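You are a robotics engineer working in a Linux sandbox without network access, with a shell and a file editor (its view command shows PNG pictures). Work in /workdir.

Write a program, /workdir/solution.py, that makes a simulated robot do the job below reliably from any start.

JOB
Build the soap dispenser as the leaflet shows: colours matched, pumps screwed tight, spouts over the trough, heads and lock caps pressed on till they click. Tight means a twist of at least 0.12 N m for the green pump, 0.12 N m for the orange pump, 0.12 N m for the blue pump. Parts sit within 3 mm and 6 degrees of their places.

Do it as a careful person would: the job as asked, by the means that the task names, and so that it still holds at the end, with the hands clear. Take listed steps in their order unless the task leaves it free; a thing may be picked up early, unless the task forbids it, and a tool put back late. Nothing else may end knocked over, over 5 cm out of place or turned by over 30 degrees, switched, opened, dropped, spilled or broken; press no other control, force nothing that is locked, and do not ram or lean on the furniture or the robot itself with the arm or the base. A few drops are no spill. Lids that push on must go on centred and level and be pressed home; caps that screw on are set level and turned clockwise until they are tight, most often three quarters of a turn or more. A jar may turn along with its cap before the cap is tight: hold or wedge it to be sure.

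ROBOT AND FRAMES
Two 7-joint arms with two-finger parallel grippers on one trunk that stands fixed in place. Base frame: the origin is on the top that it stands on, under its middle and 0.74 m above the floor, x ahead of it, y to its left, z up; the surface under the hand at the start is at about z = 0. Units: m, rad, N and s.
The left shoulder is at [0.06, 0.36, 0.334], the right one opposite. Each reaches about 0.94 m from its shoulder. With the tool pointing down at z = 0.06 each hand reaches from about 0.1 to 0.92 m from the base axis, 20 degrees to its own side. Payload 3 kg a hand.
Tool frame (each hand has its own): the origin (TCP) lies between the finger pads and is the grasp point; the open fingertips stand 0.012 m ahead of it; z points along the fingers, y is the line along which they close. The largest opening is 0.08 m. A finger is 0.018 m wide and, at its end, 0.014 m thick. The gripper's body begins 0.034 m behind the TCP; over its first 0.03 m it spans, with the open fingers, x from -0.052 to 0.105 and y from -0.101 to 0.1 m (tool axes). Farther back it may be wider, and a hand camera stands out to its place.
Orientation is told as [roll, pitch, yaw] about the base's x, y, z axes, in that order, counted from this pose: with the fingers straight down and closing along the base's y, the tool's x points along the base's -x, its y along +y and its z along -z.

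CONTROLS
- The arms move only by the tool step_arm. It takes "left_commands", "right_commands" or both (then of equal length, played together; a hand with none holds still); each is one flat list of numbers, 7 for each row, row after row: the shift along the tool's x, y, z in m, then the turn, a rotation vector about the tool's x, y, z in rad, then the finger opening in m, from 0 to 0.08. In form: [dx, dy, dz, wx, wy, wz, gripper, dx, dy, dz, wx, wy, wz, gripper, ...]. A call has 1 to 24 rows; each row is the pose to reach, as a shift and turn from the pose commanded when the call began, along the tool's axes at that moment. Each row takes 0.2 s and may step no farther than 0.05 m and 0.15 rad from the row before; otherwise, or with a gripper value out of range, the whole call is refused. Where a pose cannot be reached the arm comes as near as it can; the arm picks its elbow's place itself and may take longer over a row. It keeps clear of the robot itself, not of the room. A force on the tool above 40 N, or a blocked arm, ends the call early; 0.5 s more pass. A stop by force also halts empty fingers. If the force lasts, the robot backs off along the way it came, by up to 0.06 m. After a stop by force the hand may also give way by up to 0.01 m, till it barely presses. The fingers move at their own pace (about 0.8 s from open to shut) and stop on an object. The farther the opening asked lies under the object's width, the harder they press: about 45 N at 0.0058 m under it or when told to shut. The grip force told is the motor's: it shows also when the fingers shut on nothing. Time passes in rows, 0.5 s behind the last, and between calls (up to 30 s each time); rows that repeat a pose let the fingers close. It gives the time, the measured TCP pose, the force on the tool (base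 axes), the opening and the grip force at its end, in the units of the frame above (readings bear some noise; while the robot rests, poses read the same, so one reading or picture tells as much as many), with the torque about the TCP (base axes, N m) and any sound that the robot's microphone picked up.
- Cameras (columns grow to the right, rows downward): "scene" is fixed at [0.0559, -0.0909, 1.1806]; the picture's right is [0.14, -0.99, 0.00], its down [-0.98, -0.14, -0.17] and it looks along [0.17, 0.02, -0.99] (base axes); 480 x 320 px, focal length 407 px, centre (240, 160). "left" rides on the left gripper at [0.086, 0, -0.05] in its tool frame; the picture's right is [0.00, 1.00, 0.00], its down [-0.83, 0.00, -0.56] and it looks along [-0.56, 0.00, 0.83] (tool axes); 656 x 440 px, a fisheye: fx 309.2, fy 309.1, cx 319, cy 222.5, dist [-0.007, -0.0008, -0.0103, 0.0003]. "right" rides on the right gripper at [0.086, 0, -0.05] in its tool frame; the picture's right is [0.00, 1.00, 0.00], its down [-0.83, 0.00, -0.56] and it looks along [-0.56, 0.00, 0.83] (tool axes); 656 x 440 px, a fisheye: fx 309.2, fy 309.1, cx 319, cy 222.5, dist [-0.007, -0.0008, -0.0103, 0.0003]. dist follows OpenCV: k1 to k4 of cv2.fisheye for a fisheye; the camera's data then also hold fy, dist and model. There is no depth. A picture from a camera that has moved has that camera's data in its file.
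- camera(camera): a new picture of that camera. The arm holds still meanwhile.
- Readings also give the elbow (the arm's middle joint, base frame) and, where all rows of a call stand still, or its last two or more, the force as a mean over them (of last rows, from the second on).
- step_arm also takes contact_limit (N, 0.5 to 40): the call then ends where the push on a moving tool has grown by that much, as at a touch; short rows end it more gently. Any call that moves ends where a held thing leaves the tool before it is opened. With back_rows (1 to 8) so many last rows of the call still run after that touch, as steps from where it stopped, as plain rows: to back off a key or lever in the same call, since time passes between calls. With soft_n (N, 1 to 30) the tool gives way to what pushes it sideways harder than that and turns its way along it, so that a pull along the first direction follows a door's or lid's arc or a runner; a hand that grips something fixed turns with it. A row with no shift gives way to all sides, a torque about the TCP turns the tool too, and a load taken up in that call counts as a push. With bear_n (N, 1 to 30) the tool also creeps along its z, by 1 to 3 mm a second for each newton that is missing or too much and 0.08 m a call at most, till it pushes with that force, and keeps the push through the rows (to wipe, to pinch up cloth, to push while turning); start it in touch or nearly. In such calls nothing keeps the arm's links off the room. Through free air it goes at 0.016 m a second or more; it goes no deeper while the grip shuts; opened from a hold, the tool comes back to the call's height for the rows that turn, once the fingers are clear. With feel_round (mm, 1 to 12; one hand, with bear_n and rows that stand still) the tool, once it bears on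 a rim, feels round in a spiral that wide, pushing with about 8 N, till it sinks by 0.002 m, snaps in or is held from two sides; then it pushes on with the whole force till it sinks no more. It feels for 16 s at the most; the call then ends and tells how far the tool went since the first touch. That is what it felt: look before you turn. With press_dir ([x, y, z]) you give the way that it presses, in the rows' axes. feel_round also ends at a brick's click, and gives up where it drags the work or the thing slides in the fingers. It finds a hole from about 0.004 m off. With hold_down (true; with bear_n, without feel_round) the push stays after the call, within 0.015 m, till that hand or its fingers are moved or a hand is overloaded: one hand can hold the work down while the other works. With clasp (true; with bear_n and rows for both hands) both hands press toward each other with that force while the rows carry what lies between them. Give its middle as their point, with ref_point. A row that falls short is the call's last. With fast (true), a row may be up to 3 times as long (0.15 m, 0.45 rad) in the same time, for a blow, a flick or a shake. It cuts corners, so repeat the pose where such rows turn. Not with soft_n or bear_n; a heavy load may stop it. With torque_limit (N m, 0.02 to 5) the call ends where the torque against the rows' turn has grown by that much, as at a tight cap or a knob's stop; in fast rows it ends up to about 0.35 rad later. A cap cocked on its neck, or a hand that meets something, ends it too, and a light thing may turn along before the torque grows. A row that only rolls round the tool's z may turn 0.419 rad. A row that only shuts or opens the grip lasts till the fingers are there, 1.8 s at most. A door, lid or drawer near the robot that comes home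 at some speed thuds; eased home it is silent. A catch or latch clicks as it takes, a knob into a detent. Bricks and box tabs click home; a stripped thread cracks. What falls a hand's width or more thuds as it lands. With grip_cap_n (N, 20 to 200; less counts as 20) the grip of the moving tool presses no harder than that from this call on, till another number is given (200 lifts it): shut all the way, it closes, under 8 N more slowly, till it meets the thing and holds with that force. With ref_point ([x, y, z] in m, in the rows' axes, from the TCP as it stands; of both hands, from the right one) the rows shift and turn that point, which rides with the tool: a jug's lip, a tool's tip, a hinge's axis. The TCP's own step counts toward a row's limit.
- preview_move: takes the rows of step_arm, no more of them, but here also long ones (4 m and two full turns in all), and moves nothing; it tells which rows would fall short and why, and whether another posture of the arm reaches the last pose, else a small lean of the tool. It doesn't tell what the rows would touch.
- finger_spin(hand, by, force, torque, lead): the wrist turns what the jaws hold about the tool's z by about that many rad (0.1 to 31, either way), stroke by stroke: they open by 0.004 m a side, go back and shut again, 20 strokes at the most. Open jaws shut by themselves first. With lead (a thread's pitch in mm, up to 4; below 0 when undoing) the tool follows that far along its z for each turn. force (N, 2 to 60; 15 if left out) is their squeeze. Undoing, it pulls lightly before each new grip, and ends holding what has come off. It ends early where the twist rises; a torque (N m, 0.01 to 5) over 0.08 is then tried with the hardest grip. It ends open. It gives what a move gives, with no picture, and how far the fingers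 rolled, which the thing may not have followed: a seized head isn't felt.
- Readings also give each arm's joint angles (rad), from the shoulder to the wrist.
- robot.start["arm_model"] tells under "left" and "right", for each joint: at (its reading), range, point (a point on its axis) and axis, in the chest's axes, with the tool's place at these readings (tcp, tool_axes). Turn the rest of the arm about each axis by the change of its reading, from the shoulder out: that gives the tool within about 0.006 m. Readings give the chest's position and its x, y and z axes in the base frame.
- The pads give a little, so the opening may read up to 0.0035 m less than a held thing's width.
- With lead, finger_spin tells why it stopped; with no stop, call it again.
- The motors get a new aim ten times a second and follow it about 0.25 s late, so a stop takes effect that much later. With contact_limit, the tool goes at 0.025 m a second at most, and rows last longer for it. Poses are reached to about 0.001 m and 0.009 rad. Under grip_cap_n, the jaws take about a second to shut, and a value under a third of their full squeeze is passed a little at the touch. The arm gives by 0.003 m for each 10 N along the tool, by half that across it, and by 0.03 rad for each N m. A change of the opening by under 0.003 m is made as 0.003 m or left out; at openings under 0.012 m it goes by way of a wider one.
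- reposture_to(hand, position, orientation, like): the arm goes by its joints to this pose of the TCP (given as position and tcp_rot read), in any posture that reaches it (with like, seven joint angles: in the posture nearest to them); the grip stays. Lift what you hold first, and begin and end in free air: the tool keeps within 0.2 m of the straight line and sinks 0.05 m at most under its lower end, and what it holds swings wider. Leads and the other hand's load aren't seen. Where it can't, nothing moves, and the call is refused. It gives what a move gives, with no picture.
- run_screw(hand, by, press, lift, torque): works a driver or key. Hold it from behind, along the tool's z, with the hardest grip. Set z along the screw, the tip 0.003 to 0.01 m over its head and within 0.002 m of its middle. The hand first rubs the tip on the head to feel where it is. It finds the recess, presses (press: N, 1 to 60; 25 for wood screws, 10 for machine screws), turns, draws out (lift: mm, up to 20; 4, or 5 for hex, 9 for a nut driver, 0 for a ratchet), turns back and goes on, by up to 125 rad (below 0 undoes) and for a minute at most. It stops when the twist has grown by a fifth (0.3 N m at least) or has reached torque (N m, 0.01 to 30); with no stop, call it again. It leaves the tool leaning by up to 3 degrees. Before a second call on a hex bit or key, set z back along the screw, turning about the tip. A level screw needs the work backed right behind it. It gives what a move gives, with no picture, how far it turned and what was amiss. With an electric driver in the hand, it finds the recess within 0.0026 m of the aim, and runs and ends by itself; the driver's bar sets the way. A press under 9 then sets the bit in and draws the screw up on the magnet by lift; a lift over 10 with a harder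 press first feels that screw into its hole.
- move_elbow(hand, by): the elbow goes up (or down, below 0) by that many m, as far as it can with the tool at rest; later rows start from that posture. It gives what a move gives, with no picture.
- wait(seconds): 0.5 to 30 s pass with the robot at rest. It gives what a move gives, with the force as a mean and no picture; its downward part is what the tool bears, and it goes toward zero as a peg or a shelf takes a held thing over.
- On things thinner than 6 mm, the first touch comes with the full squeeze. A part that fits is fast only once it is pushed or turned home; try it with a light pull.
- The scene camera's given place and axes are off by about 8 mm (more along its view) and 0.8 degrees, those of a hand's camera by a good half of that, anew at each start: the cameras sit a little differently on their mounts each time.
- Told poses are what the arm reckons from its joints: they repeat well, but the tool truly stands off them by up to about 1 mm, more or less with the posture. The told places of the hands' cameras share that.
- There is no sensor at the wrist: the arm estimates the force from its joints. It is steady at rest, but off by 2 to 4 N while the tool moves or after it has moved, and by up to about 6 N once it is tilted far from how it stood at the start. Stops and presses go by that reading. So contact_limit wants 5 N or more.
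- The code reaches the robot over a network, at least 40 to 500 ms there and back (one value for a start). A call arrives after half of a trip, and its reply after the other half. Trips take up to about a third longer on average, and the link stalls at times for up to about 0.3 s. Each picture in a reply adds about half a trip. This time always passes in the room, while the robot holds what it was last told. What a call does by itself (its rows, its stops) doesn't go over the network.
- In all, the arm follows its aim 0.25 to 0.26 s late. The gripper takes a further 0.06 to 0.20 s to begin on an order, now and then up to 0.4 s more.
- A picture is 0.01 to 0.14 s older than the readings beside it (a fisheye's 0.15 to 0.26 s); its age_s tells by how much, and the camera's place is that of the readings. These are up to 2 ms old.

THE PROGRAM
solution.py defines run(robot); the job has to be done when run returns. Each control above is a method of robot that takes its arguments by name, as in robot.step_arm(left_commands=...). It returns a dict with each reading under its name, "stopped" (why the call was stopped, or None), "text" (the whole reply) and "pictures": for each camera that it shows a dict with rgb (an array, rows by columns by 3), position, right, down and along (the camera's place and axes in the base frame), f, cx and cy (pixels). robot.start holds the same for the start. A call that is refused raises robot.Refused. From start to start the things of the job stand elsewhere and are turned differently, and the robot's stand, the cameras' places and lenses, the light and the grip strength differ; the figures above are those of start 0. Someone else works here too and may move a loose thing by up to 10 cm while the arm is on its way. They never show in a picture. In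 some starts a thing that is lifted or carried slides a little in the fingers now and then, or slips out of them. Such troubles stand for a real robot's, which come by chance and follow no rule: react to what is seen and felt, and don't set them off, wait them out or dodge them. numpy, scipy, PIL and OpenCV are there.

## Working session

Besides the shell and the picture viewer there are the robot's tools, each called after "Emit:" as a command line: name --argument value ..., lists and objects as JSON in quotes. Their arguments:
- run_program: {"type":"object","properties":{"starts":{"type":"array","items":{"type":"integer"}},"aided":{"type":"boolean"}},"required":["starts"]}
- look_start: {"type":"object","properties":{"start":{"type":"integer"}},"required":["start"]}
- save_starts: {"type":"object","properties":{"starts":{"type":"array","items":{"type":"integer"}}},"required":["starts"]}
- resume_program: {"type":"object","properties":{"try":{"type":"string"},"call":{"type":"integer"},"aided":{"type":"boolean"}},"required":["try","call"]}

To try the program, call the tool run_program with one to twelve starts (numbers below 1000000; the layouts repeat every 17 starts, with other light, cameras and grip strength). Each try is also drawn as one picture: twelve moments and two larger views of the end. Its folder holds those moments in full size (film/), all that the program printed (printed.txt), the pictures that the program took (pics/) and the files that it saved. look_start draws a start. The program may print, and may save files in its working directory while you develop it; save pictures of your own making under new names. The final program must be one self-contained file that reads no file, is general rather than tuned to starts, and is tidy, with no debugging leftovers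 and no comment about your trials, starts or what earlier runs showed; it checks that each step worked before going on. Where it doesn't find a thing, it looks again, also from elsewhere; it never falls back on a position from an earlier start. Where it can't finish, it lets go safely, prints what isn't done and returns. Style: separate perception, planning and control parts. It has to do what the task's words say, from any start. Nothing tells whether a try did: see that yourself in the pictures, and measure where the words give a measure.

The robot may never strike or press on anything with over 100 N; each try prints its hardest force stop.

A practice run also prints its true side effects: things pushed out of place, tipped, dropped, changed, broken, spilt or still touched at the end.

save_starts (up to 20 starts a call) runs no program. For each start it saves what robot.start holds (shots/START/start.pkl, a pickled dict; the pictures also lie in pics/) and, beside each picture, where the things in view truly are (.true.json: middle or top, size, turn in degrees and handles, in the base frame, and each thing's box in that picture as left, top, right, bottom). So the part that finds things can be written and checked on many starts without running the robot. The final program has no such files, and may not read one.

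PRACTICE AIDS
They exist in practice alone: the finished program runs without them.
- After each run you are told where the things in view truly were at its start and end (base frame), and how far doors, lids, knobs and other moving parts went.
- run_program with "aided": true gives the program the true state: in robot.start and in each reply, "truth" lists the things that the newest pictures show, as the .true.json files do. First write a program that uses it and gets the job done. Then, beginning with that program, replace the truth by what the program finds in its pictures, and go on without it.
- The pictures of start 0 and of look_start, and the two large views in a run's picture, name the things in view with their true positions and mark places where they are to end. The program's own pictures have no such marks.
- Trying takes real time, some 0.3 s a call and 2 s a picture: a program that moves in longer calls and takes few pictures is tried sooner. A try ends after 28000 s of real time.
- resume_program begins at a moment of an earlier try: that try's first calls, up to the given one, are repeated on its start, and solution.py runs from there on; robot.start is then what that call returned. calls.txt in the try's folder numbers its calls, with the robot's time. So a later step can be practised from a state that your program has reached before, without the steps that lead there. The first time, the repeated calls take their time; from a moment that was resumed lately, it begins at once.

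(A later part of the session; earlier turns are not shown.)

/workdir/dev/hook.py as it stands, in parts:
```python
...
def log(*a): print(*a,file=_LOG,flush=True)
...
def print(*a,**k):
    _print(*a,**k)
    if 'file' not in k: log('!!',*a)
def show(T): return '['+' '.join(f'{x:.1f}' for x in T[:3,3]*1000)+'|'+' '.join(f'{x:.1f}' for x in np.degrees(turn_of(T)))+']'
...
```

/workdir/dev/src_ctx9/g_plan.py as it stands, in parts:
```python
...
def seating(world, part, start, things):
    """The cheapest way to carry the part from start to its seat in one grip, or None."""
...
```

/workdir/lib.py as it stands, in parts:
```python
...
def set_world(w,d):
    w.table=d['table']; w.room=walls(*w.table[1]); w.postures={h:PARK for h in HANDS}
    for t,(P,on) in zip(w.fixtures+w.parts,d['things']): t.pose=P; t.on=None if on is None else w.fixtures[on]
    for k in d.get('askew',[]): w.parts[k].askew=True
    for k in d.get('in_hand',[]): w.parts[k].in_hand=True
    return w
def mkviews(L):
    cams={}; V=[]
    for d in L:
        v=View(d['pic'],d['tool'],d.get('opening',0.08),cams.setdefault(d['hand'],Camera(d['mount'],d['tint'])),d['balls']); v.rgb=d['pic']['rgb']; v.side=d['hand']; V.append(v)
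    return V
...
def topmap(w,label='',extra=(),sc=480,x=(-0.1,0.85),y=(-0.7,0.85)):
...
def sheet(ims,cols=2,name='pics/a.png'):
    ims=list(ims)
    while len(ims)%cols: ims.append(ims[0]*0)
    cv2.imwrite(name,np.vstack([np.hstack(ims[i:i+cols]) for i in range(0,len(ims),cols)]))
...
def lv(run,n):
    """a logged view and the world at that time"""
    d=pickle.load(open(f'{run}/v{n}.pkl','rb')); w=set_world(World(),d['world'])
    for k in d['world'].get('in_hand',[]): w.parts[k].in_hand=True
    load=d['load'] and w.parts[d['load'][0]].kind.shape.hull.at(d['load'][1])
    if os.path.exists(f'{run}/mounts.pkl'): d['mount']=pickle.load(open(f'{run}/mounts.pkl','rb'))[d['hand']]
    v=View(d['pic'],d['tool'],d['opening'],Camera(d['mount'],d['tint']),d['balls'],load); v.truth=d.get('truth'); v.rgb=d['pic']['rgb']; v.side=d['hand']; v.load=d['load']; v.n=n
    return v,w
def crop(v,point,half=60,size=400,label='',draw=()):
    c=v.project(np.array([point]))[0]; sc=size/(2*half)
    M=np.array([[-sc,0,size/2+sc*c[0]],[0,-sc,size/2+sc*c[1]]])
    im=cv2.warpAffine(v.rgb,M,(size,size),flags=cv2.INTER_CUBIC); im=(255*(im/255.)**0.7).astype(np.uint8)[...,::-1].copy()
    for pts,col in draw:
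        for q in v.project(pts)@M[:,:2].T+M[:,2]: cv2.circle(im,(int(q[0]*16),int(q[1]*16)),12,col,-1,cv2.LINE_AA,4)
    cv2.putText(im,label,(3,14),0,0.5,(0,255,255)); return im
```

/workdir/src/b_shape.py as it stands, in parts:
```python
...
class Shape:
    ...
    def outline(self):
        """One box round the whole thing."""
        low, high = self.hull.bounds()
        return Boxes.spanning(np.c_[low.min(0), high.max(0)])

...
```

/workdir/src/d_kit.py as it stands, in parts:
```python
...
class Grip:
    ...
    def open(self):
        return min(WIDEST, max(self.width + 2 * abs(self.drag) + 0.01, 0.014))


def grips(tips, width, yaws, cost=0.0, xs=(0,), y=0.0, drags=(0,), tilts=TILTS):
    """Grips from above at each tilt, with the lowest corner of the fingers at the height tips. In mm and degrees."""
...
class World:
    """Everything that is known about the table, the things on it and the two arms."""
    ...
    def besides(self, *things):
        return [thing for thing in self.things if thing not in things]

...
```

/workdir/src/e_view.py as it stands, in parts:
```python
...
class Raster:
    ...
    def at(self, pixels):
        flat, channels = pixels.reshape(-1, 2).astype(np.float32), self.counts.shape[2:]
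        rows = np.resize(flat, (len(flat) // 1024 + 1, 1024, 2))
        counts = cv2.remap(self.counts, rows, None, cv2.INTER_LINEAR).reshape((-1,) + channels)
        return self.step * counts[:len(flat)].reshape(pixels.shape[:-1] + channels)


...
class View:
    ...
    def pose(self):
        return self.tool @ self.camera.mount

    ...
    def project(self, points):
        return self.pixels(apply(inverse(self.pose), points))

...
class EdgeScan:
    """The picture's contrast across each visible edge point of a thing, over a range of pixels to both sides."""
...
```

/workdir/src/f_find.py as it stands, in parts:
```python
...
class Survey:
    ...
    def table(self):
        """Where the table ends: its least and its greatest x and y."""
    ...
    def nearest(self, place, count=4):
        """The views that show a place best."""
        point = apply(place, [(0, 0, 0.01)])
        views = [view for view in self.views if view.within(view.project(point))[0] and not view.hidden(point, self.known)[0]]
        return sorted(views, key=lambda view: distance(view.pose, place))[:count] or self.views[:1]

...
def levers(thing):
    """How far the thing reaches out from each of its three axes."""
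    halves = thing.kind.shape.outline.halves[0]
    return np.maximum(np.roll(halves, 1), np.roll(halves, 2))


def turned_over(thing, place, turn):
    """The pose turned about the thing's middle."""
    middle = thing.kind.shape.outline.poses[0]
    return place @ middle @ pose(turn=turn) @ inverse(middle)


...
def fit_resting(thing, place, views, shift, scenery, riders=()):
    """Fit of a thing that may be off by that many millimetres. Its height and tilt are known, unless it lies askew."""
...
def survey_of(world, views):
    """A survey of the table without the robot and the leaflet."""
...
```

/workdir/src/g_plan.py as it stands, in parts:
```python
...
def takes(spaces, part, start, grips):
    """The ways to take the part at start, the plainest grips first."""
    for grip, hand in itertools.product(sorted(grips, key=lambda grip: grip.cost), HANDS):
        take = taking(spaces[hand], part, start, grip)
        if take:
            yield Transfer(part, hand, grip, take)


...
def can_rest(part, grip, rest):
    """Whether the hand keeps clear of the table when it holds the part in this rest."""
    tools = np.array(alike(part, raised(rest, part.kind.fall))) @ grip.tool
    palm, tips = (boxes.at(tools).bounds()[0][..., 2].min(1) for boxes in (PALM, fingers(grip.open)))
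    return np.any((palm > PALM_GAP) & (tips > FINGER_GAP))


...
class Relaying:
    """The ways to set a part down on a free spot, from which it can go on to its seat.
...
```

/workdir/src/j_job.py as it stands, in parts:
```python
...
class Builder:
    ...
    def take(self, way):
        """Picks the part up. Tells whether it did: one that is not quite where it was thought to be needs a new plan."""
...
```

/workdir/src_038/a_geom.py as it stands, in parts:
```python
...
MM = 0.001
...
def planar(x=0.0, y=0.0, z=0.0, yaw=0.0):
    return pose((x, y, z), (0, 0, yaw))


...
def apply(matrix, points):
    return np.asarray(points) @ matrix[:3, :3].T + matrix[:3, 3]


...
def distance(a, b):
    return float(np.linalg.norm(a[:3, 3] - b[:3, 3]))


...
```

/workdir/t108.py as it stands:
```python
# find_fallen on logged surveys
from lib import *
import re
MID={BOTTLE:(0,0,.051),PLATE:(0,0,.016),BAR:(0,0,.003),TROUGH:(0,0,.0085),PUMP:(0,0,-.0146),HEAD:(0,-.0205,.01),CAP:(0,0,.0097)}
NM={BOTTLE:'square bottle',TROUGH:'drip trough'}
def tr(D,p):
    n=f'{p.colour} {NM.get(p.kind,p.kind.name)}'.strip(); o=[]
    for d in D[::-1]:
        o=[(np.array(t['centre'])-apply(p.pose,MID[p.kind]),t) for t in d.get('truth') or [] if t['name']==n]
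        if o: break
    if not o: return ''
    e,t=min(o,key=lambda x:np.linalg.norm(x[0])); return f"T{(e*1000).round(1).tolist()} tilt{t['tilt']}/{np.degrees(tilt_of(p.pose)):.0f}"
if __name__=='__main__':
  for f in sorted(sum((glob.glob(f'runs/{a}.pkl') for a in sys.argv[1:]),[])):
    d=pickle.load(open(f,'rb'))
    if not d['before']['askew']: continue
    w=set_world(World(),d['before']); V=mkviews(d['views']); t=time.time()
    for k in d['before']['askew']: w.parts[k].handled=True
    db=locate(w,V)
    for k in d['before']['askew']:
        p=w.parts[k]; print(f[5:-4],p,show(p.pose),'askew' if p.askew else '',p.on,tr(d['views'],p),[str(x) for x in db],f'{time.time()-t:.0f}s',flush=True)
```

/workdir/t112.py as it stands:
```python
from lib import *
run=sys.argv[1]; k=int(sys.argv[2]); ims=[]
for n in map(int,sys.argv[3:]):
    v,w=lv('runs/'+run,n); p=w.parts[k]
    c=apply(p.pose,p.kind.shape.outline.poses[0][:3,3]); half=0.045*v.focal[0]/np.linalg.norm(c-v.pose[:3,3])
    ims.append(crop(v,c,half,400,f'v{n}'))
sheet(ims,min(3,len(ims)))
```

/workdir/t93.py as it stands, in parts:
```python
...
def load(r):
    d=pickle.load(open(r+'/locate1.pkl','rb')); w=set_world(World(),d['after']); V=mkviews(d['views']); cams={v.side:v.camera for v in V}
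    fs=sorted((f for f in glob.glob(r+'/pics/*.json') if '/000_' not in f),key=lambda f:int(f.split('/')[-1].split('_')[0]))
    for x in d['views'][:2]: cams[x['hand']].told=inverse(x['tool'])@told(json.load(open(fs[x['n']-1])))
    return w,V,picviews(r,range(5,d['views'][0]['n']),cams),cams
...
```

```bash
cd /workdir && sed -n 150,571p src/g_plan.py
```

```text
        ends = self.arm.frames(np.array([self.posture, goal]))
        hand_ends, link_ends = rooms(ends)
        hand_ends -= 0.3 * np.abs(hand_ends) + 0.001
        link_least = np.minimum(0, link_ends.min(0) - 0.002)
        agility = min(AGILITY, 0.7 * self.arm.agility(ends).min())

        def free(postures):
            frames = self.arm.frames(postures)
            away = np.linalg.norm(frames[:, None, -1, :3, 3] - ends[:, -1, :3, 3], axis=2)
            hand_least = np.minimum((hand_ends + 0.1 * away[..., None]).min(1), TRAVEL_GAP - 0.001)
            hand_rooms, link_rooms = rooms(frames)
            return (hand_rooms > hand_least).all(1) & (link_rooms > link_least).all(1) & (self.arm.agility(frames) > agility)

        @functools.cache
        def linked(i, j):
            count = 2 + int(np.abs(nodes[i] - nodes[j]).sum() / 0.04)
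            postures = np.linspace(nodes[i], nodes[j], count)
            return free(postures[count // 8::max(1, count // 4)]).all() and free(postures).all()

        nodes = np.array([self.posture, goal])
        if linked(0, 1):
            return [goal]
        vias = self.detours(goal)
        nodes = np.vstack([nodes, vias[free(vias)]])
        lengths = np.linalg.norm(nodes[:, None] - nodes, axis=2) + 0.3
        for _ in range(1500):
            total, before = csgraph.dijkstra(lengths, indices=0, return_predecessors=True)
            if np.isinf(total[1]):
                break
            route = [1]
            while route[0]:
                route.insert(0, before[route[0]])
            blocked = next((step for step in zip(route, route[1:]) if not linked(*sorted(step))), None)
            if blocked is None:
                return list(nodes[route[1:]])
            lengths[blocked] = lengths[blocked[::-1]] = 0
        return None


def densely(tools, step=0.02, turn=0.2):
    """The poses with more between them, on straight lines."""
    dense = [tools[0]]
    for a, b in zip(tools, tools[1:]):
        count = math.ceil(max(distance(a, b) / step, angle_between(a, b) / turn, 0.01))
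        dense += between(a, b, np.arange(1, count + 1) / count)
    return dense


def hand_boxes(opening, part=None, held=None):
    """Boxes round the hand and round the part that it holds, in the tool's frame."""
    return Boxes.joined([PALM, fingers(opening)] + ([part.kind.shape.hull.at(held)] if part else []))


@dataclass
class Load:
    """A part in a hand."""
    part: Thing
    grip: Grip
    held: np.ndarray        # the part's pose in the tool's frame
    origin: np.ndarray      # where it was taken from


@dataclass
class Visit:
    """How the hand comes to a part's place: the tool's poses from there outward, and the posture at the last."""
    place: np.ndarray
    tools: list
    posture: np.ndarray
    cost: float
    short: float = 0.0      # the part is let go that far over its place


@dataclass
class Transfer:
    """One carry of a part, to its seat or to a free spot of the table."""
    part: Thing
    hand: str
    grip: Grip
    take: Visit
    leave: Visit = None
    seats: bool = False

    @property
    def cost(self):
        return self.grip.cost + self.take.cost + (self.leave.cost if self.leave else 0)


def ways_out(tool, rise, boxes):
    """Ways from a working pose into free air, with their costs: straight up, on along the fingers, over the clutter."""
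    clear = raised(tool, rise + 0.006)
    back = -tool[:3, 2]
    steps = ((0.04, 0), (0, 0.04), (0.07, 0), (0.1, 0), (0.14, 0), (0.02, 0))
    for index, (along, up) in enumerate(steps):
        bend = shifted(clear, along * back + (0, 0, up))
        lacking = max(0, CLUTTER + TRAVEL_GAP - boxes.at(bend).bounds()[0][:, 2].min())
        for rest in sorted({lacking, lacking + 0.04, lacking / 2, 0}):
            yield 0.02 * index + 4 * abs(rest - lacking), [tool, clear, bend, raised(bend, rest)]


def visit(space, part, places, held, opening, rise):
    """The best visit to one of the places, for a part that lies at held in the tool's frame."""
    loaded = hand_boxes(opening, part, held)
    outer = Boxes.joined([loaded, fingers(WIDEST)])
    load = part.kind.shape.hull.at(held)
    working = np.array(places) @ inverse(held)
    palm_gaps, finger_gaps = space.gap(PALM, working, 0.015), space.gap(fingers(opening), working, 0.003)
    crowding = 25 * (0.015 - palm_gaps) + 100 * (0.003 - finger_gaps)
    fitting = np.flatnonzero((palm_gaps > PALM_GAP) & (finger_gaps > FINGER_GAP))
    reached = [(crowding[index] + course[0], index) for index in fitting for course in [space.course([working[index]], loaded)] if course]
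    best = None
    for least, index in sorted(reached)[:6]:
        if best and least + 0.15 > best.cost:
            break
        costs, ways = zip(*ways_out(working[index], rise, outer))
        rooms = space.gap(outer, [way[-1] for way in ways])
        costs = costs + 40 * (TRAVEL_GAP - rooms) + crowding[index]
        for cost, room, tools in sorted(zip(costs, rooms, ways), key=lambda option: option[0]):
            if best and cost > best.cost:
                break
            if room > 0.008 and space.lets_work(densely(tools, 0.01), opening):
                course = space.gap(load, densely(tools[1:], 0.01)[1:], 0.003).min() > 0.001 and space.course(tools, loaded)
                if course:
                    if not best or cost + course[0] < best.cost:
                        best = Visit(places[index], tools, course[1][-1], cost + course[0])
                    break
    return best


def spaces_among(world, things):
    return {hand: Space(world, hand, things) for hand in HANDS}


def taking(space, part, start, grip):
    """The best visit that takes the part at start with this grip, or None."""
    held = inverse(grip.tool)
    if (space.arm.hand, grip) in part.failed or PALM.gaps_to(part.kind.shape.hull.at(held), 0.01).min() < PALM_GAP:
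        return None
    places = [place @ grip.landing @ held for place in alike(part, start)]
    return visit(space, part, places, held, grip.open, max(part.kind.lift, part.kind.entry * part.askew))


def takes(spaces, part, start, grips):
    """The ways to take the part at start, the plainest grips first."""
    for grip, hand in itertools.product(sorted(grips, key=lambda grip: grip.cost), HANDS):
        take = taking(spaces[hand], part, start, grip)
        if take:
            yield Transfer(part, hand, grip, take)


def varied(grip, turn, rough):
    """A grip near the given one. A rough one may also be askew and off centre."""
    spare = min(abs(grip.drag) + 0.003, (WIDEST - grip.width - 0.008) / 2)
    rise, shift, tilt, slew, drag = RANDOM.uniform(-1, 1, 5) * (0.002, 0.004, 0.11, 0.13 * rough, 0.005 * rough)
    tool = turn @ raised(grip.tool, rise) @ pose((shift, 0, 0), (0, tilt, 0))
    return Grip(tool, grip.width, max(grip.cost, ROUGH * rough), np.clip(grip.drag + drag, -spare, spare), slew)


def odd_grips(spaces, part, place, rough):
    """For a cramped place: the roomiest of many grips that lie between the usual ones."""
    feet = arm_balls({hand: PARK for hand in HANDS})[np.tile(BALL_LINKS == 0, 2)]
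    space, fitting, rated = spaces[HANDS[0]], [], []
    for usual in part.kind.grips if rough else part.kind.fine_grips:
        odd = [varied(usual, turn, rough) for turn in part.kind.symmetries * (240 // part.kind.turns)]
        tools = np.array([place @ grip.landing for grip in odd])
        rooms = np.minimum.reduce([(PALM.at(tools).gaps_to_points(feet[:, :3]).min(-1) - feet[:, 3]).min(-1) - SELF_GAP,
                                   space.gap(PALM, tools) - PALM_GAP, 4 * (space.gap(fingers(usual.open), tools) - FINGER_GAP)])
        fitting += [(rooms[index], odd[index], tools[index]) for index in np.flatnonzero(rooms > 0)[:40]]
    for index, space in itertools.product(RANDOM.permutation(len(fitting))[:400], spaces.values()):
        room, grip, tool = fitting[index]
        postures = space.arm.postures(tool, 40)
        postures = postures[space.arm.slack(postures) > JOINT_SLACK]
        if len(postures):
            rated.append((min(room, space.arm_gap(space.arm.frames(postures), PALM).max()), grip))
    return list(dict.fromkeys(grip for room, grip in sorted(rated, key=lambda option: -option[0]) if room > 0))[:30]


def leaving(space, part, place, grip, held, rise):
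    """The best visit that leaves the part at the place, or a little over it where the fingers need the room."""
    for short in sorted({0, part.kind.fall}):
        leave = visit(space, part, alike(part, raised(place, short)), held, grip.open, max(rise - short, 0.004))
        if leave:
            return replace(leave, place=raised(leave.place, -short), short=short)
    return None


class Seating:
    """The ways to carry a part to its seat in one grip, among the given things."""

    def __init__(self, world, part, things):
        self.part, self.goal, self.spaces = part, world.goal(part), spaces_among(world, things)
        self.leave = functools.cache(self._leave)

    def _leave(self, hand, grip):
        return leaving(self.spaces[hand], self.part, self.goal, grip, inverse(grip.tool), self.part.kind.entry)

    def _reached_with(self, grips):
        return any((hand, grip) not in self.part.failed and self.leave(hand, grip) for grip in grips for hand in HANDS)

    def grips(self):
        """The grips worth trying: the usual ones, or odd ones where those do not reach the seat; none if it is shut off."""
        grips = self.part.kind.fine_grips
        if not self._reached_with(grips):
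            grips = odd_grips(self.spaces, self.part, raised(self.goal, self.part.kind.fall), False)
        return sorted(grips, key=lambda grip: grip.cost) if self._reached_with(grips) else []

    def cheapest(self, start):
        """The cheapest way from start, or None."""
        best = None
        for grip, hand in itertools.product(self.grips, HANDS):
            if best and grip.cost + 0.2 > best.cost:
                break
            take = self.leave(hand, grip) and taking(self.spaces[hand], self.part, start, grip)
            way = take and Transfer(self.part, hand, grip, take, self.leave(hand, grip), True)
            if way and (not best or way.cost < best.cost):
                best = way
        return best


def easiest_takes(world, part, things, count, grips=None):
    ways = itertools.islice(takes(spaces_among(world, things), part, part.pose, grips or part.kind.grips), count)
    return sorted(ways, key=lambda way: way.cost)


def ease(world, part, things):
    return min([way.cost for way in easiest_takes(world, part, things, 2)], default=np.inf)


def at_its_turn(world, part):
    """The other things as they will stand once all parts before this one are seated."""
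    earlier = world.parts[:world.parts.index(part)]
    return [replace(other, pose=world.goal(other)) for other in earlier] + world.besides(part, *earlier)


def can_rest(part, grip, rest):
    """Whether the hand keeps clear of the table when it holds the part in this rest."""
    tools = np.array(alike(part, raised(rest, part.kind.fall))) @ grip.tool
    palm, tips = (boxes.at(tools).bounds()[0][..., 2].min(1) for boxes in (PALM, fingers(grip.open)))
    return np.any((palm > PALM_GAP) & (tips > FINGER_GAP))


def free_spots(world, part, hand, rest):
    """Places on the table for the part to rest so, far from everything else and handy for the hand; the best first."""
    low, high = np.maximum(world.table[0] + 0.15, (0.14, -0.75)), np.minimum(world.table[1] - 0.15, (0.62, 0.75))
    yaws = np.arange(0, 2 * math.pi / (1 if tilt_of(rest) else part.kind.turns), math.pi / 4)
    spots = np.array([planar(x, y, 0, yaw) for x in np.arange(low[0], high[0], 0.04)
                      for y in np.arange(low[1], high[1], 0.04) for yaw in yaws])
    low, high = part.kind.shape.outline.at(rest).bounds()
    column = Boxes.spanning(np.c_[low[0], high[0] + (0, 0, 0.1)])
    others = Boxes.joined([ROBOT_FEET] + [thing.hull for thing in world.besides(part)])
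    room = column.at(spots).gaps_to(others, 0.12)[:, 0]
    reach = np.linalg.norm(spots[:, :2, 3] - ARMS[hand].base[:2, 3], axis=1)
    onward = np.linalg.norm(spots[:, :2, 3] - world.stand.pose[:2, 3], axis=1)
    costs = 4 * np.maximum(np.abs(reach - 0.45) - 0.12, 0) + onward - 12 * room
    chosen = []
    for index in np.argsort(costs):
        if room[index] > 0.03 and all(distance(spots[index], spot) + 0.1 * angle_between(spots[index], spot) > 0.07 for spot in chosen):
            chosen.append(spots[index])
            yield spots[index] @ rest
            if len(chosen) == max(20, 5 * len(yaws)):
                return


class Relaying:
    """The ways to set a part down on a free spot, from which it can go on to its seat.

    It is stood upright if that can be done. A plate, or a part that was found toppled, may be laid down instead.
    """

    def __init__(self, world, part, origin):
        self.world, self.part = world, part
        self.spaces = spaces_among(world, world.besides(part))
        self.seating = Seating(world, part, at_its_turn(world, part))
        self.uprights = [UPRIGHT] * (part.kind is not PUMP)
        self.lays = part.kind.lays * (part.kind is PLATE or tilt_of(origin) > 0.6)
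        self.stands_up = functools.cache(lambda hand, grip: self.upright(hand, grip, inverse(grip.tool)))

    def usable(self, grips, rests):
        return [grip for grip in grips if any(can_rest(self.part, grip, rest) for rest in rests)]

    def _visits(self, hand, grip, held, rests):
        """Visits to the free spots: the easy ones as they come, then the others."""
        hard = []
        for rest in rests:
            for place in free_spots(self.world, self.part, hand, rest) if can_rest(self.part, grip, rest) else ():
                leave = leaving(self.spaces[hand], self.part, place, grip, held, 0)
                if leave and leave.cost < 2.5:
                    yield leave
                elif leave:
                    hard.append(leave)
        yield from sorted(hard, key=lambda leave: leave.cost)[:4]

    def upright(self, hand, grip, held, limit=np.inf):
        """A visit that leaves the part upright where it can be seated for less than the limit, or None."""
        for leave in self._visits(hand, grip, held, self.uprights):
            onward = self.seating.cheapest(leave.place)
            if onward and onward.cost < limit:
                # A plate that is held by its ends would turn in the fingers at a touch, and topple.
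                return replace(leave, short=max(leave.short, 0.7 * MM * (self.part.kind is PLATE and grip.width > 0.01)))
        return None

    def lying(self, hand, grip, held):
        """A visit that lays the part down where another grip can stand it up or seat it, or None."""
        righting = self.usable(self.part.kind.grips, self.uprights)
        for leave in self._visits(hand, grip, held, self.lays):
            place = settled(self.part, leave.place, ROLL)
            ways = takes(self.spaces, self.part, place, righting)
            if any(way.take.cost < 2 and self.stands_up(way.hand, way.grip) for way in ways) or self.seating.cheapest(place):
                return leave
        return None


def relay(world, part, limit=np.inf, grips=None):
    """A way to bring the part out into the open, or None."""
    relaying = Relaying(world, part, part.pose)
    stages = [(relaying.uprights, functools.partial(relaying.upright, limit=limit)), (relaying.lays * math.isinf(limit), relaying.lying)]
    for rests, leave in stages:
        usable = relaying.usable(grips or part.kind.grips, rests)
        for way in easiest_takes(world, part, world.besides(part), 12, usable)[:5] if usable and relaying.seating.grips else ():
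            way.leave = leave(way.hand, way.grip, inverse(way.grip.tool))
            if way.leave:
                return way
    return None


def hemmed_in(world, part):
    """A way to bring a part out into the open that none of the usual grips can take, or None."""
    odd = odd_grips(spaces_among(world, world.besides(part)), part, part.pose, True)
    return relay(world, part, grips=odd) if odd else None


def near(thing, other, reach):
    return thing.kind.shape.outline.at(thing.pose).gaps_to(other.kind.shape.outline.at(other.pose), reach)[0] < reach


def next_transfer(world, part):
    """The next carry on the way to seating the part, or None.

    A later part that the growing dispenser would shut in is fetched out first. A part that cannot go to its seat
    in one grip is set down in the open. If no hand can get at it or at its seat, a neighbour is.
    """
    loose = [other for other in world.parts if other is not part and other.loose]
    for other in loose:
        if near(other, world.stand, 0.12):
            later = ease(world, other, at_its_turn(world, other))
            now = ease(world, other, world.besides(other)) if later > 2 else later
            way = hemmed_in(world, other) if np.isinf(now) else later > now + 1.5 and relay(world, other)
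            if way:
                return way
    seating = Seating(world, part, world.besides(part))
    way = seating.cheapest(part.pose)
    if way and way.cost < way.take.cost + ROUGH:
        return way
    way = relay(world, part, way.cost - way.take.cost - 1 if way else np.inf) or way
    cramped = part if seating.grips else replace(part, pose=seating.goal)
    neighbours = sorted((other for other in loose if near(other, cramped, 0.1)), key=lambda other: distance(other.pose, cramped.pose))
    return way or next(filter(None, (relay(world, other) for other in neighbours)), None) or hemmed_in(world, part)


def placing(world, hand, load, seats):
    """Where a load goes: to its seat if that is wanted and can be done, or else to a free spot, or back."""
    part, grip, held, relaying = load.part, load.grip, load.held, Relaying(world, load.part, load.origin)
    space = relaying.spaces[hand]
    seat = seats and not grip.rough and leaving(space, part, world.goal(part), grip, held, part.kind.entry)
    leave = (seat or relaying.upright(hand, grip, held) or relaying.lying(hand, grip, held)
             or leaving(space, part, load.origin, grip, held, part.kind.lift))
    return Transfer(part, hand, grip, None, leave, bool(seat))


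@dataclass
class Stance:
    """How a hand works straight down on a seated part: the tool's poses from there upward, and its sweep to each side."""
    hand: str
    tools: list
    posture: np.ndarray
    sweep: float


def stance(world, part, height, opening, sweeps):
    """The easiest stance with the tool that high over the part's seat, or None."""
    best, boxes = (np.inf, None), hand_boxes(opening)
    for hand, space in spaces_among(world, world.besides(part)).items():
        for sweep, yaw in itertools.product(sweeps, np.radians(np.arange(0, 360, 30))):
            tool = world.goal(part) @ planar(z=height, yaw=yaw) @ TOOL_DOWN
            tools = [tool @ planar(yaw=sweep), tool @ planar(yaw=-sweep), tool @ planar(z=-0.06)]
            course = space.lets_work(densely(tools), opening) and space.course(tools, boxes)
            cost = course and course[0] + 2 * (sweeps[0] - sweep) - 100 * space.gap(fingers(opening), densely(tools), 0.008).min()
            if course and cost < best[0]:
                best = cost, Stance(hand, [tool, tools[-1]], course[1][-1], sweep)
    return best[1]


def sight(point, ray, yaw, pitch, mount):
    """The tool's pose at which the point lies at the end of the ray, which is told in the camera's frame."""
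    tool = planar(yaw=yaw) @ pose(turn=(0, pitch, 0)) @ TOOL_DOWN
    return shifted(tool, point - apply(tool @ mount, ray))


def vantages(world, hands, point, distances, count, taken=()):
    """Hands and postures that show the point from as many different sides as possible, in a handy order.

    A hand with a load looks past it.
    """
    options = []
    for hand in hands:
        space, boxes, mount = Space(world, hand.name, world.things, CLUTTER + 0.015), hand.boxes, hand.camera.mount
        ray = unit(np.array([0.7 if hand.load else 0, 0, 1]))
        for yaw, pitch in itertools.product(np.radians(np.arange(-135, 181, 45) + RANDOM.uniform(-15, 15)), (0, DOWNWARD)):
            for away in distances:
                tool = sight(point, away * ray, yaw, pitch, mount)
                course = space.gap(boxes, [tool])[0] >= TRAVEL_GAP and space.course([tool], boxes)
                if course:
                    options.append((course[0] + 3 * away, hand.name, course[1][-1], tool @ mount))
                    break
    chosen = []
    while options and len(chosen) < count:
        eyes = [*taken, *(option[3] for option in chosen)]
        novelty = [min([angle_between(eye, other) + 4 * distance(eye, other) for other in eyes], default=0) - cost
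                   for cost, _, _, eye in options]
        chosen.append(options.pop(np.argmax(novelty)))
    return [(hand, posture) for _, hand, posture, _ in sorted(chosen, key=lambda option: (option[1], option[2][6]))]
```

```bash
cd /workdir && python3 t112.py 039_start80 9 150 151 152 153 154 155
```

```text
(no output)
```

View /workdir/pics/a.png

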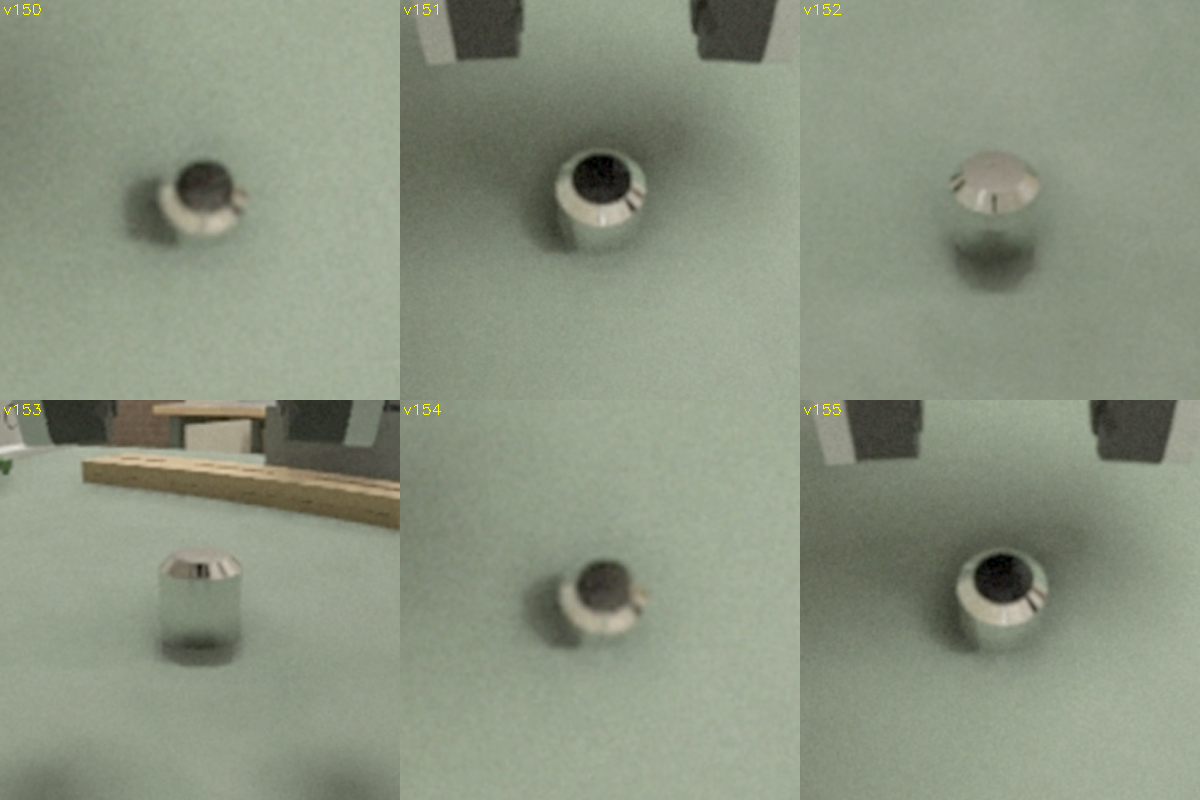

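```bash
cd /workdir && cat > t113.py <<'E'
# crops of a part from a logged survey, with the fit:  run:locateN:part ...
from t108 import *
ims=[]
for a in sys.argv[1:]:
    run,n,k=a.split(':'); d=pickle.load(open(f'runs/{run}/locate{n}.pkl','rb')); w=set_world(World(),d['after']); V=mkviews(d['views']); p=w.parts[int(k)]
    print(a,p,show(p.pose),p.askew,p.on,tr(d['views'],p))
    c=apply(p.pose,p.kind.shape.outline.poses[0][:3,3])
    S=survey_of(w,V)
    for i,v in enumerate(S.nearest(p.pose,3)):
        half=(0.04+1.3*levers(p).max())*v.focal[0]/np.linalg.norm(c-v.pose[:3,3])
        ims.append(crop(v,c,half,400,a,[(EdgeScan(p,p.pose,v,w.besides(p),2).points,(0,0,255))]*(i!=1)))
sheet(ims,3)
E
for r in 75 77 78; do grep -n "^locate\|fallen" runs/039_start$r/log.txt | cut -c1-170 | sed -n 3,11p; done
```

```text
133:locate 3 14 doubt [] moved ['trough[157.2 -36.7 0.0|0.0 0.0 74.7]']
149:   fallen trough [233.7 -87.4 27.1|-2.0 -16.4 -15.1] 0.80/1160 askew=True T[0.6, 0.0, -0.4] yaw0.3 tilt16/16
150:locate 4 18 doubt [] moved ['trough[233.7 -87.4 27.1|-2.0 -16.4 -15.1]', 'green pump head[191.7 -166.5 0.0|0.0 0.0 152.6]']
151:   fallen trough [233.6 -87.4 27.0|-1.9 -16.4 -15.1] 0.81/1160 askew=True T[0.6, -0.0, -0.4] yaw0.3 tilt16/16
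152:locate 5 22 doubt [] moved []
251:   fallen blue bottle [524.7 -647.2 22.7|42.0 -100.6 -100.6] 0.73/894 askew=False T[0.8, 0.3, -0.1] yaw5.7 tilt90/90
252:locate 6 18 doubt [] moved ['blue bottle[524.7 -647.2 22.7|42.0 -100.6 -100.6]']
256:locate 7 14 doubt [] moved []
260:locate 8 14 doubt [] moved []
45:   fallen green name plate [214.6 641.2 0.0|0.0 0.0 104.0] 0.50/508 askew=False T[-7.3, 0.4, 6.0] yaw-1.0 tilt90/0
46:locate 3 18 doubt [] moved ['green name plate[214.6 641.2 0.0|0.0 0.0 104.0]']
76:   fallen green name plate [322.0 313.0 30.1|73.2 68.3 -71.0] 0.69/297 askew=True T[-2.3, 0.1, 1.0] yaw20.3 tilt90/91
77:locate 4 18 doubt [] moved ['green name plate[319.9 280.5 29.3|-70.7 -66.7 -72.9]', 'lock cap[168.2 674.1 0.0|0.0 0.0 0.0]', 'lock cap[388.7 389.8 0.0|0.0 0.0 0.0]']
100:   fallen green name plate [320.0 279.7 32.3|-72.1 -68.9 -70.6] 0.80/378 askew=True T[0.1, 0.3, 0.3] yaw8.8 tilt90/91
101:locate 5 18 doubt [] moved []
105:   fallen green name plate [319.8 279.8 32.5|-71.5 -67.5 -71.8] 0.83/341 askew=True T[-0.6, 0.3, 0.3] yaw12.5 tilt90/90
106:locate 6 18 doubt [] moved []
110:   fallen green name plate [320.6 279.1 34.4|-70.1 -68.9 -73.0] 0.81/257 askew=True T[-2.5, -0.6, 0.8] yaw81.5 tilt90/89
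417:   fallen orange pump [404.6 -142.6 17.1|7.1 -116.2 -130.2] 0.67/1051 askew=True T[0.4, -2.4, -0.3] yaw0.0 tilt84/83
418:locate 3 18 doubt [] moved ['orange pump[404.6 -142.6 17.1|7.1 -116.2 -130.2]']
419:   fallen orange pump [404.6 -143.4 16.0|8.5 -123.2 -123.2] 0.63/1063 askew=False T[0.4, -3.0, 1.0] yaw0.0 tilt84/90
420:locate 4 22 doubt [] moved []
452:locate 5 14 doubt [] moved []
456:locate 6 14 doubt [] moved []
460:locate 7 14 doubt [] moved []
464:locate 8 14 doubt [] moved []
468:locate 9 14 doubt [] moved []
```

```bash
cd /workdir && python3 t113.py 039_start75:6:6 039_start77:3:0 039_start77:5:0 039_start78:4:11 | cut -c1-200; python3 - <<'E'
import cv2
im=cv2.imread('/workdir/pics/a.png'); cv2.imwrite('/workdir/pics/a.png',cv2.resize(im,None,fx=0.75,fy=0.75,interpolation=cv2.INTER_AREA))
E
```

```text
039_start75:6:6 blue bottle [ 524.72 -647.21   22.7 ] yaw -134.68 tilt 90.00 False None T[-0.5, -0.6, 0.3] tilt90/90
039_start77:3:0 green name plate [214.63 641.16   0.  ] yaw 104.00 tilt 0.00 False None T[1.4, -7.2, 6.0] tilt90/0
039_start77:5:0 green name plate [319.95 279.73  32.27] yaw 86.20 tilt 91.17 True None T[0.3, 0.3, 0.1] tilt90/91
039_start78:4:11 orange pump [ 404.57 -143.43   16.  ] yaw -172.13 tilt 90.00 False None T[-0.6, 0.9, -3.0] tilt84/90
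```

View /workdir/pics/a.png

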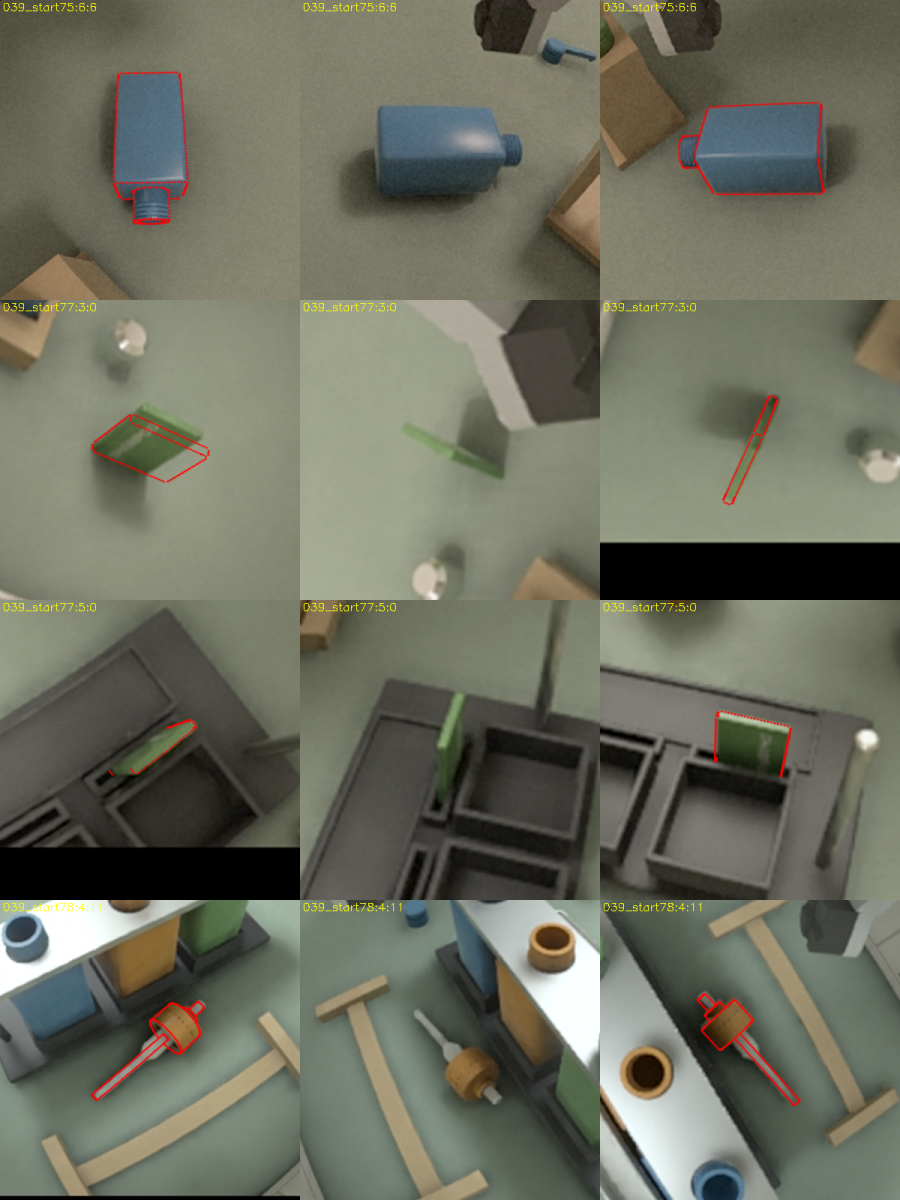

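```bash
cd /workdir && cat t84.py; sed -n 1,135p src/g_plan.py
```

```text
# plans from the world after a logged locate: run:n:part
from lib import *
for a in sys.argv[1:]:
    run,n,k=a.split(':'); d=pickle.load(open(f'runs/{run}/locate{n}.pkl','rb')); w=set_world(World(),d['after']); p=w.parts[int(k)]; out=[]; t=time.time()
    print(a,p,show(p.pose),p.askew,end=' ')
    for _ in range(5):
        T=next_transfer(w,p)
        if not T: out.append('NONE'); break
        g=T.part.kind.grips.index(T.grip) if T.grip in T.part.kind.grips else -1
        out.append(('' if T.seats else 'RELAY-')+f"{T.part}:{T.hand[0]}#{g} {T.grip.cost:.1f}+{T.take.cost:.1f}+{T.leave.cost:.1f} to {T.leave.place[:2,3].round(2)} tilt{np.degrees(tilt_of(T.leave.place)):.0f}")
        T.part.pose=T.leave.place; T.part.on=None; T.part.askew=False
        if T.seats: break
    print(' | '.join(out),round(time.time()-t),flush=True)
# ======================================================================================
# Planning: free space, postures, paths and transfers
# ======================================================================================

# Balls that cover the arm: link, centre in the link's frame, radius (mm).
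BALLS = np.array([
    (0, 0, 0, 25, 88), (0, 0, 0, 70, 88), (0, 0, 0, 140, 74), (1, 0, 0, -130, 65), (1, 0, -30, -60, 65),
    (1, 0, -70, 0, 64), (1, 0, 0, 0, 64), (2, 0, 0, 70, 64), (2, 0, -60, 35, 62), (2, 0, -120, 0, 62),
    (2, 0, -180, 0, 62), (3, 0, 0, -90, 60), (3, 40, 25, -45, 58), (3, 83, 55, 0, 58), (4, 0, 0, 0, 58),
    (4, 0, 0, 55, 58), (4, -40, 45, 25, 58), (4, -83, 95, 0, 60), (5, 0, 0, -230, 60), (5, 0, 40, -180, 50),
    (5, 0, 75, -130, 38), (5, 0, 85, -75, 40), (5, 0, 80, 0, 54), (5, 0, 30, 0, 54), (6, 0, 0, 0, 54),
    (6, 45, 0, 0, 50), (6, 88, 35, 0, 50), (6, 88, -12, 0, 50), (7, 0, 0, 70, 48)])
BALL_LINKS, BALL_CENTRES, BALL_RADII = BALLS[:, 0], MM * BALLS[:, 1:4], MM * BALLS[:, 4]
TRUNK_BALLS, MOVING_BALLS, WRIST_BALLS, ARM_BALLS = slice(0, 10), slice(5, None), slice(20, None), slice(0, 21)

# The plates of the arms, and the foot and the pole of the scene camera.
ROBOT_FITTINGS = Boxes.spanning(
    [((-0.095, 0.08), (side * 0.265, side * 0.455), (0, 0.025)) for side in (-1, 1)]
    + [((-0.045, 0.045), (-0.045, 0.045), (0, 0.06)), ((-0.06, 0.035), (-0.035, 0.035), (0, 0.092)),
       ((-0.1, 0.076), (-0.028, 0.028), (0.09, 0.111)), ((-0.2, 0.022), (-0.028, 0.028), (0.1, 0.3)),
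       ((-0.25, 0), (-0.035, 0.035), (0.3, 1.2))])
ROBOT_FEET = Boxes.joined([ROBOT_FITTINGS, Boxes.spanning([((-0.03, 0.13), (side * 0.285, side * 0.435), (0, 0.1)) for side in (-1, 1)])])

FINGER_GAP = 0.0008     # least room at work: for the fingers,
PALM_GAP = 0.0025       # for the rest of the hand,
LINK_GAP = 0.02         # and for the arm
SELF_GAP = 0.0145       # between the parts of one arm
OTHER_GAP = 0.03        # between the two arms
TRAVEL_GAP = 0.025      # room wanted round the hand and its load on the way
JOINT_SLACK = 0.05
AGILITY = 0.035
ROLL = 0.02             # how far a part may settle after it is laid down
PARK = np.array([0, -0.55, 0, -1.75, 0, 1.2, math.pi / 4])
PEER = np.array([0, -0.4, 0, -1.9, 0, 0.95, math.pi / 4])
DOWNWARD = 0.6          # pitch of the tool at which its camera looks straight down


def ball_centres(frames):
    links = frames[..., BALL_LINKS, :3, :]
    return (links[..., :3] @ BALL_CENTRES[:, :, None])[..., 0] + links[..., 3]


def ball_gap(centres, radii, other_centres, other_radii):
    apart = np.linalg.norm(centres[..., :, None, :] - other_centres[..., None, :, :], axis=-1)
    return (apart - radii[:, None] - other_radii).min((-1, -2))


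def arm_balls(postures):
    """Centres and radii of the balls that cover both arms."""
    return np.vstack([np.c_[ball_centres(ARMS[hand].frames(postures[hand])), BALL_RADII] for hand in HANDS])


def walls(ahead, left):
    return Boxes.spanning([((ahead, 2), (-2, 2), (0, 2)), ((-2, 2), (left, 2), (0, 2))])


def blanket(height, beyond=-2):
    """A layer that stands for whatever may be on the table."""
    return Boxes.spanning([((beyond, 2), (-2, 2), (-1, height))])


class Space:
    """The free space of one arm among the given things, above the given height and beside the other arm."""

    def __init__(self, world, hand, things, above=0.0, other_posture=PARK):
        self.arm = ARMS[hand]
        self.posture = world.postures[hand]
        frames = ARMS[OTHER[hand]].frames(other_posture)
        self.other_centres = ball_centres(frames)
        room = [blanket(above), ROBOT_FITTINGS, world.room, hand_boxes(WIDEST).at(frames[-1]).grown(0.01)]
        self.obstacles = Boxes.joined(room + [thing.hull for thing in things])

    def gap(self, boxes, tools, enough=TRAVEL_GAP):
        """Room round boxes that ride with the tool, at each of the tool's poses."""
        return boxes.at(np.asarray(tools)).gaps_to(self.obstacles, enough).min(-1)

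    def lets_work(self, tools, opening):
        return self.gap(PALM, tools, 0.01).min() > PALM_GAP and self.gap(fingers(opening), tools, 0.003).min() > FINGER_GAP

    def arm_gap(self, frames, boxes):
        """Room to spare round the links, and between the parts of the robot."""
        centres = ball_centres(frames)
        moving, radii = centres[..., MOVING_BALLS, :], BALL_RADII[MOVING_BALLS]
        low, high = self.obstacles.bounds()
        cloud, margin = moving.reshape(-1, len(radii), 3), radii[:, None] + LINK_GAP + 0.03
        within = (low[:, None] < cloud.max(0) + margin) & (high[:, None] > cloud.min(0) - margin)
        near = self.obstacles[within.all(2).any(1)]
        to_room = (near.gaps_to_points(moving).min(-1, initial=1) - radii).min(-1) - LINK_GAP
        hand = boxes.at(frames[..., -1, :, :])
        to_hand = (hand.gaps_to_points(centres[..., ARM_BALLS, :]).min(-1) - BALL_RADII[ARM_BALLS]).min(-1) - SELF_GAP
        to_trunk = ball_gap(centres[..., WRIST_BALLS, :], BALL_RADII[WRIST_BALLS], centres[..., TRUNK_BALLS, :], BALL_RADII[TRUNK_BALLS])
        other_radii = BALL_RADII + np.where(BALL_LINKS > 0, OTHER_GAP, SELF_GAP)
        to_other = np.minimum((hand.gaps_to_points(self.other_centres).min(-1) - other_radii).min(-1),
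                              ball_gap(moving, radii, self.other_centres, other_radii))
        return np.minimum.reduce([to_room, to_hand, to_trunk - SELF_GAP, to_other])

    def strain(self, postures):
        """How awkward the postures are: near a joint's limit, stretched out, folded up or twisted."""
        slack = np.maximum(self.arm.slack(postures), 0.01)
        stretch, fold = np.maximum(postures[..., 3] + 1.5, 0), np.maximum(-2.8 - postures[..., 3], 0)
        return 0.04 / slack + 1.2 * stretch ** 2 + 8 * fold + 0.08 * postures[..., 2] ** 2 + 0.08 * postures[..., 4] ** 2

    def course(self, tools, boxes=PALM, postures=None):
        """The easiest way for the arm to carry the tool through the poses: its cost and its posture at each."""
        tools = densely(tools)
        postures = self.arm.postures(tools[0]) if postures is None else postures
        postures = postures[self.arm.slack(postures) > JOINT_SLACK]
        postures = postures[np.argsort(self.strain(postures))]
        tracks = postures[::max(1, len(postures) // 40), None]
        for tool in tools[1:]:
            if len(tracks):
                postures, reached = self.arm.follow(tracks[:, -1], tool)
                good = reached & (self.arm.slack(postures) > JOINT_SLACK) & (postures[:, 3] < -0.55)
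                good &= np.abs(postures - tracks[:, -1]).max(1) < 0.5
                tracks = np.concatenate([tracks, postures[:, None]], 1)[good]
        costs = self.strain(tracks).max(1) + 0.05 * np.abs(tracks[:, -1] - self.posture).max(1)
        best = None
        for first in range(0, len(tracks), 8):
            some = np.argsort(costs)[first:first + 8]
            if best and costs[some[0]] > best[0]:
                break
            frames = self.arm.frames(tracks[some])
            for index, gap, agility in zip(some, self.arm_gap(frames, boxes).min(1), self.arm.agility(frames).min(1)):
                cost = costs[index] + 15 * max(0, 0.03 - gap) + 30 * max(0, 2 * AGILITY - agility)
                if gap > 0 and agility > AGILITY and (not best or cost < best[0]):
                    best = cost, tracks[index]
        return best

    def detours(self, goal):
        """Random postures through which a path may lead: beside the straight way, and with the tool near its ends."""
        ends = np.array([self.posture, goal])
        vias = ends[0] + RANDOM.uniform(-0.3, 1.3, (250, 1)).clip(0, 1) * (ends[1] - ends[0])
        vias += RANDOM.uniform(0, 1, (250, 1)) * (PARK - vias) * (0.3, 1, 0.5, 1, 0.5, 1, 0.1)
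        vias += RANDOM.uniform(0, 0.4, (250, 1)) * RANDOM.normal(size=(250, 7))
        jacobians = self.arm.jacobian(self.arm.frames(ends))
```

```bash
cd /workdir && cat > t114.py <<'E'
from lib import *
run,n,k=sys.argv[1].split(':'); d=pickle.load(open(f'runs/{run}/locate{n}.pkl','rb')); w=set_world(World(),d['after']); p=w.parts[int(k)]; p.handled=True
R=Relaying(w,p,p.pose); print('table',w.table.round(2).tolist(),'seating grips',len(R.seating.grips))
for way in takes(R.spaces,p,p.pose,p.kind.grips):
    print(way.hand,p.kind.grips.index(way.grip),round(way.take.cost,1),[bool(can_rest(p,way.grip,r)) for r in R.uprights+list(R.lays)],bool(R.stands_up(way.hand,way.grip)))
cv2.imwrite('pics/a.png',topmap(w))
E
python3 t114.py 039_start75:6:6
```

```text
table [[-0.08, -0.9], [0.75, 0.69]] seating grips 12
```

View /workdir/pics/a.png

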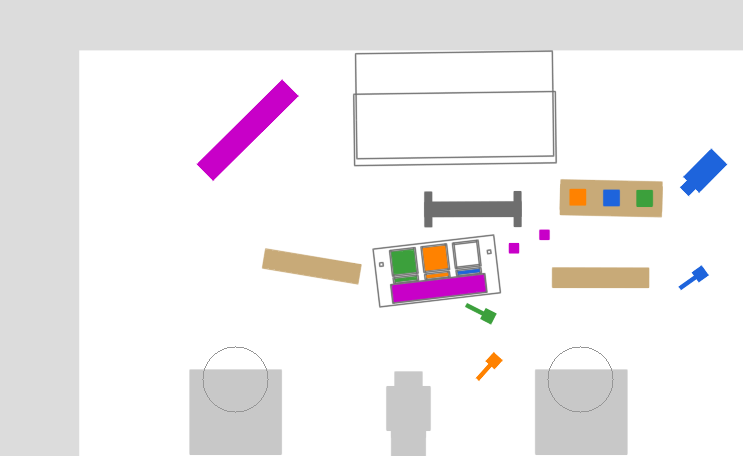

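```bash
cd /workdir && cat > t115.py <<'E'
# socket ratio for caps seen in close views
from lib import *
import re
def ratios(place,view,R):
    ring = MM * np.array([(math.cos(angle), math.sin(angle), 0) for angle in np.linspace(0, 6, 16)])
    return round(float(np.median(view.image.at(view.project(apply(place,1.5*ring))).sum(1))/np.median(view.image.at(view.project(apply(place,R*ring))).sum(1))),2)
for run in sorted(glob.glob('runs/039_*')+glob.glob('runs/038_start7*')):
    L=open(run+'/log.txt').read(); ns=sorted({int(n) for n in re.findall(r'fit v(\d+) lock cap 1.0',L)})[:10]; out=[]
    for n in ns:
        v,w=lv(run,n)
        if v.load: continue
        p=min((p for p in w.parts[8:10] if not p.seated),key=lambda p:distance(p.pose,v.pose),default=None)
        if not p: continue
        P=planar(*p.pose[:2,3],0); P=fit_resting(p,P,[v],2,w.besides(p)).pose; o=turned_over(p,P,(0,math.pi,0))
        out.append((ratios(o,v,4.7),ratios(o,v,6)))
    print(run[5:],out)
E
python3 t115.py
```

```text
038_start70 [(1.0, 1.03), (1.0, 1.03), (1.0, 1.02), (1.0, 1.01)]
038_start71 [(1.0, 1.01), (1.0, 1.01), (1.0, 1.0), (1.0, 1.05), (1.0, 1.03), (1.0, 1.01), (1.0, 1.0), (1.0, 1.0), (1.0, 1.01)]
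038_start72 [(1.0, 1.04), (1.0, 1.03), (1.0, 1.0), (1.0, 1.02)]
038_start73 [(1.01, 0.96), (1.0, 1.0), (1.0, 1.04), (1.01, 0.88), (1.0, 0.94), (1.01, 0.87)]
038_start74 [(0.99, 0.99), (1.0, 1.01), (1.0, 0.99), (0.97, 0.96), (0.98, 0.84), (0.84, 0.67)]
039_start75 []
039_start76 [(1.0, 0.95), (1.0, 0.97), (1.01, 0.95), (0.93, 0.81)]
039_start77 [(0.94, 0.79), (0.72, 0.52), (0.9, 0.57)]
039_start78 [(1.02, 1.05), (1.0, 1.0), (1.01, 1.0), (1.0, 0.99)]
039_start79 [(1.01, 0.98), (1.01, 0.98), (1.0, 0.98), (1.0, 1.0), (0.85, 0.54), (0.69, 0.47)]
039_start80 [(0.98, 0.76), (0.69, 0.57), (1.01, 1.0), (1.02, 1.02), (0.99, 1.0), (0.99, 0.99), (0.97, 0.95), (0.96, 0.78), (0.8, 0.52), (1.0, 1.0)]
```

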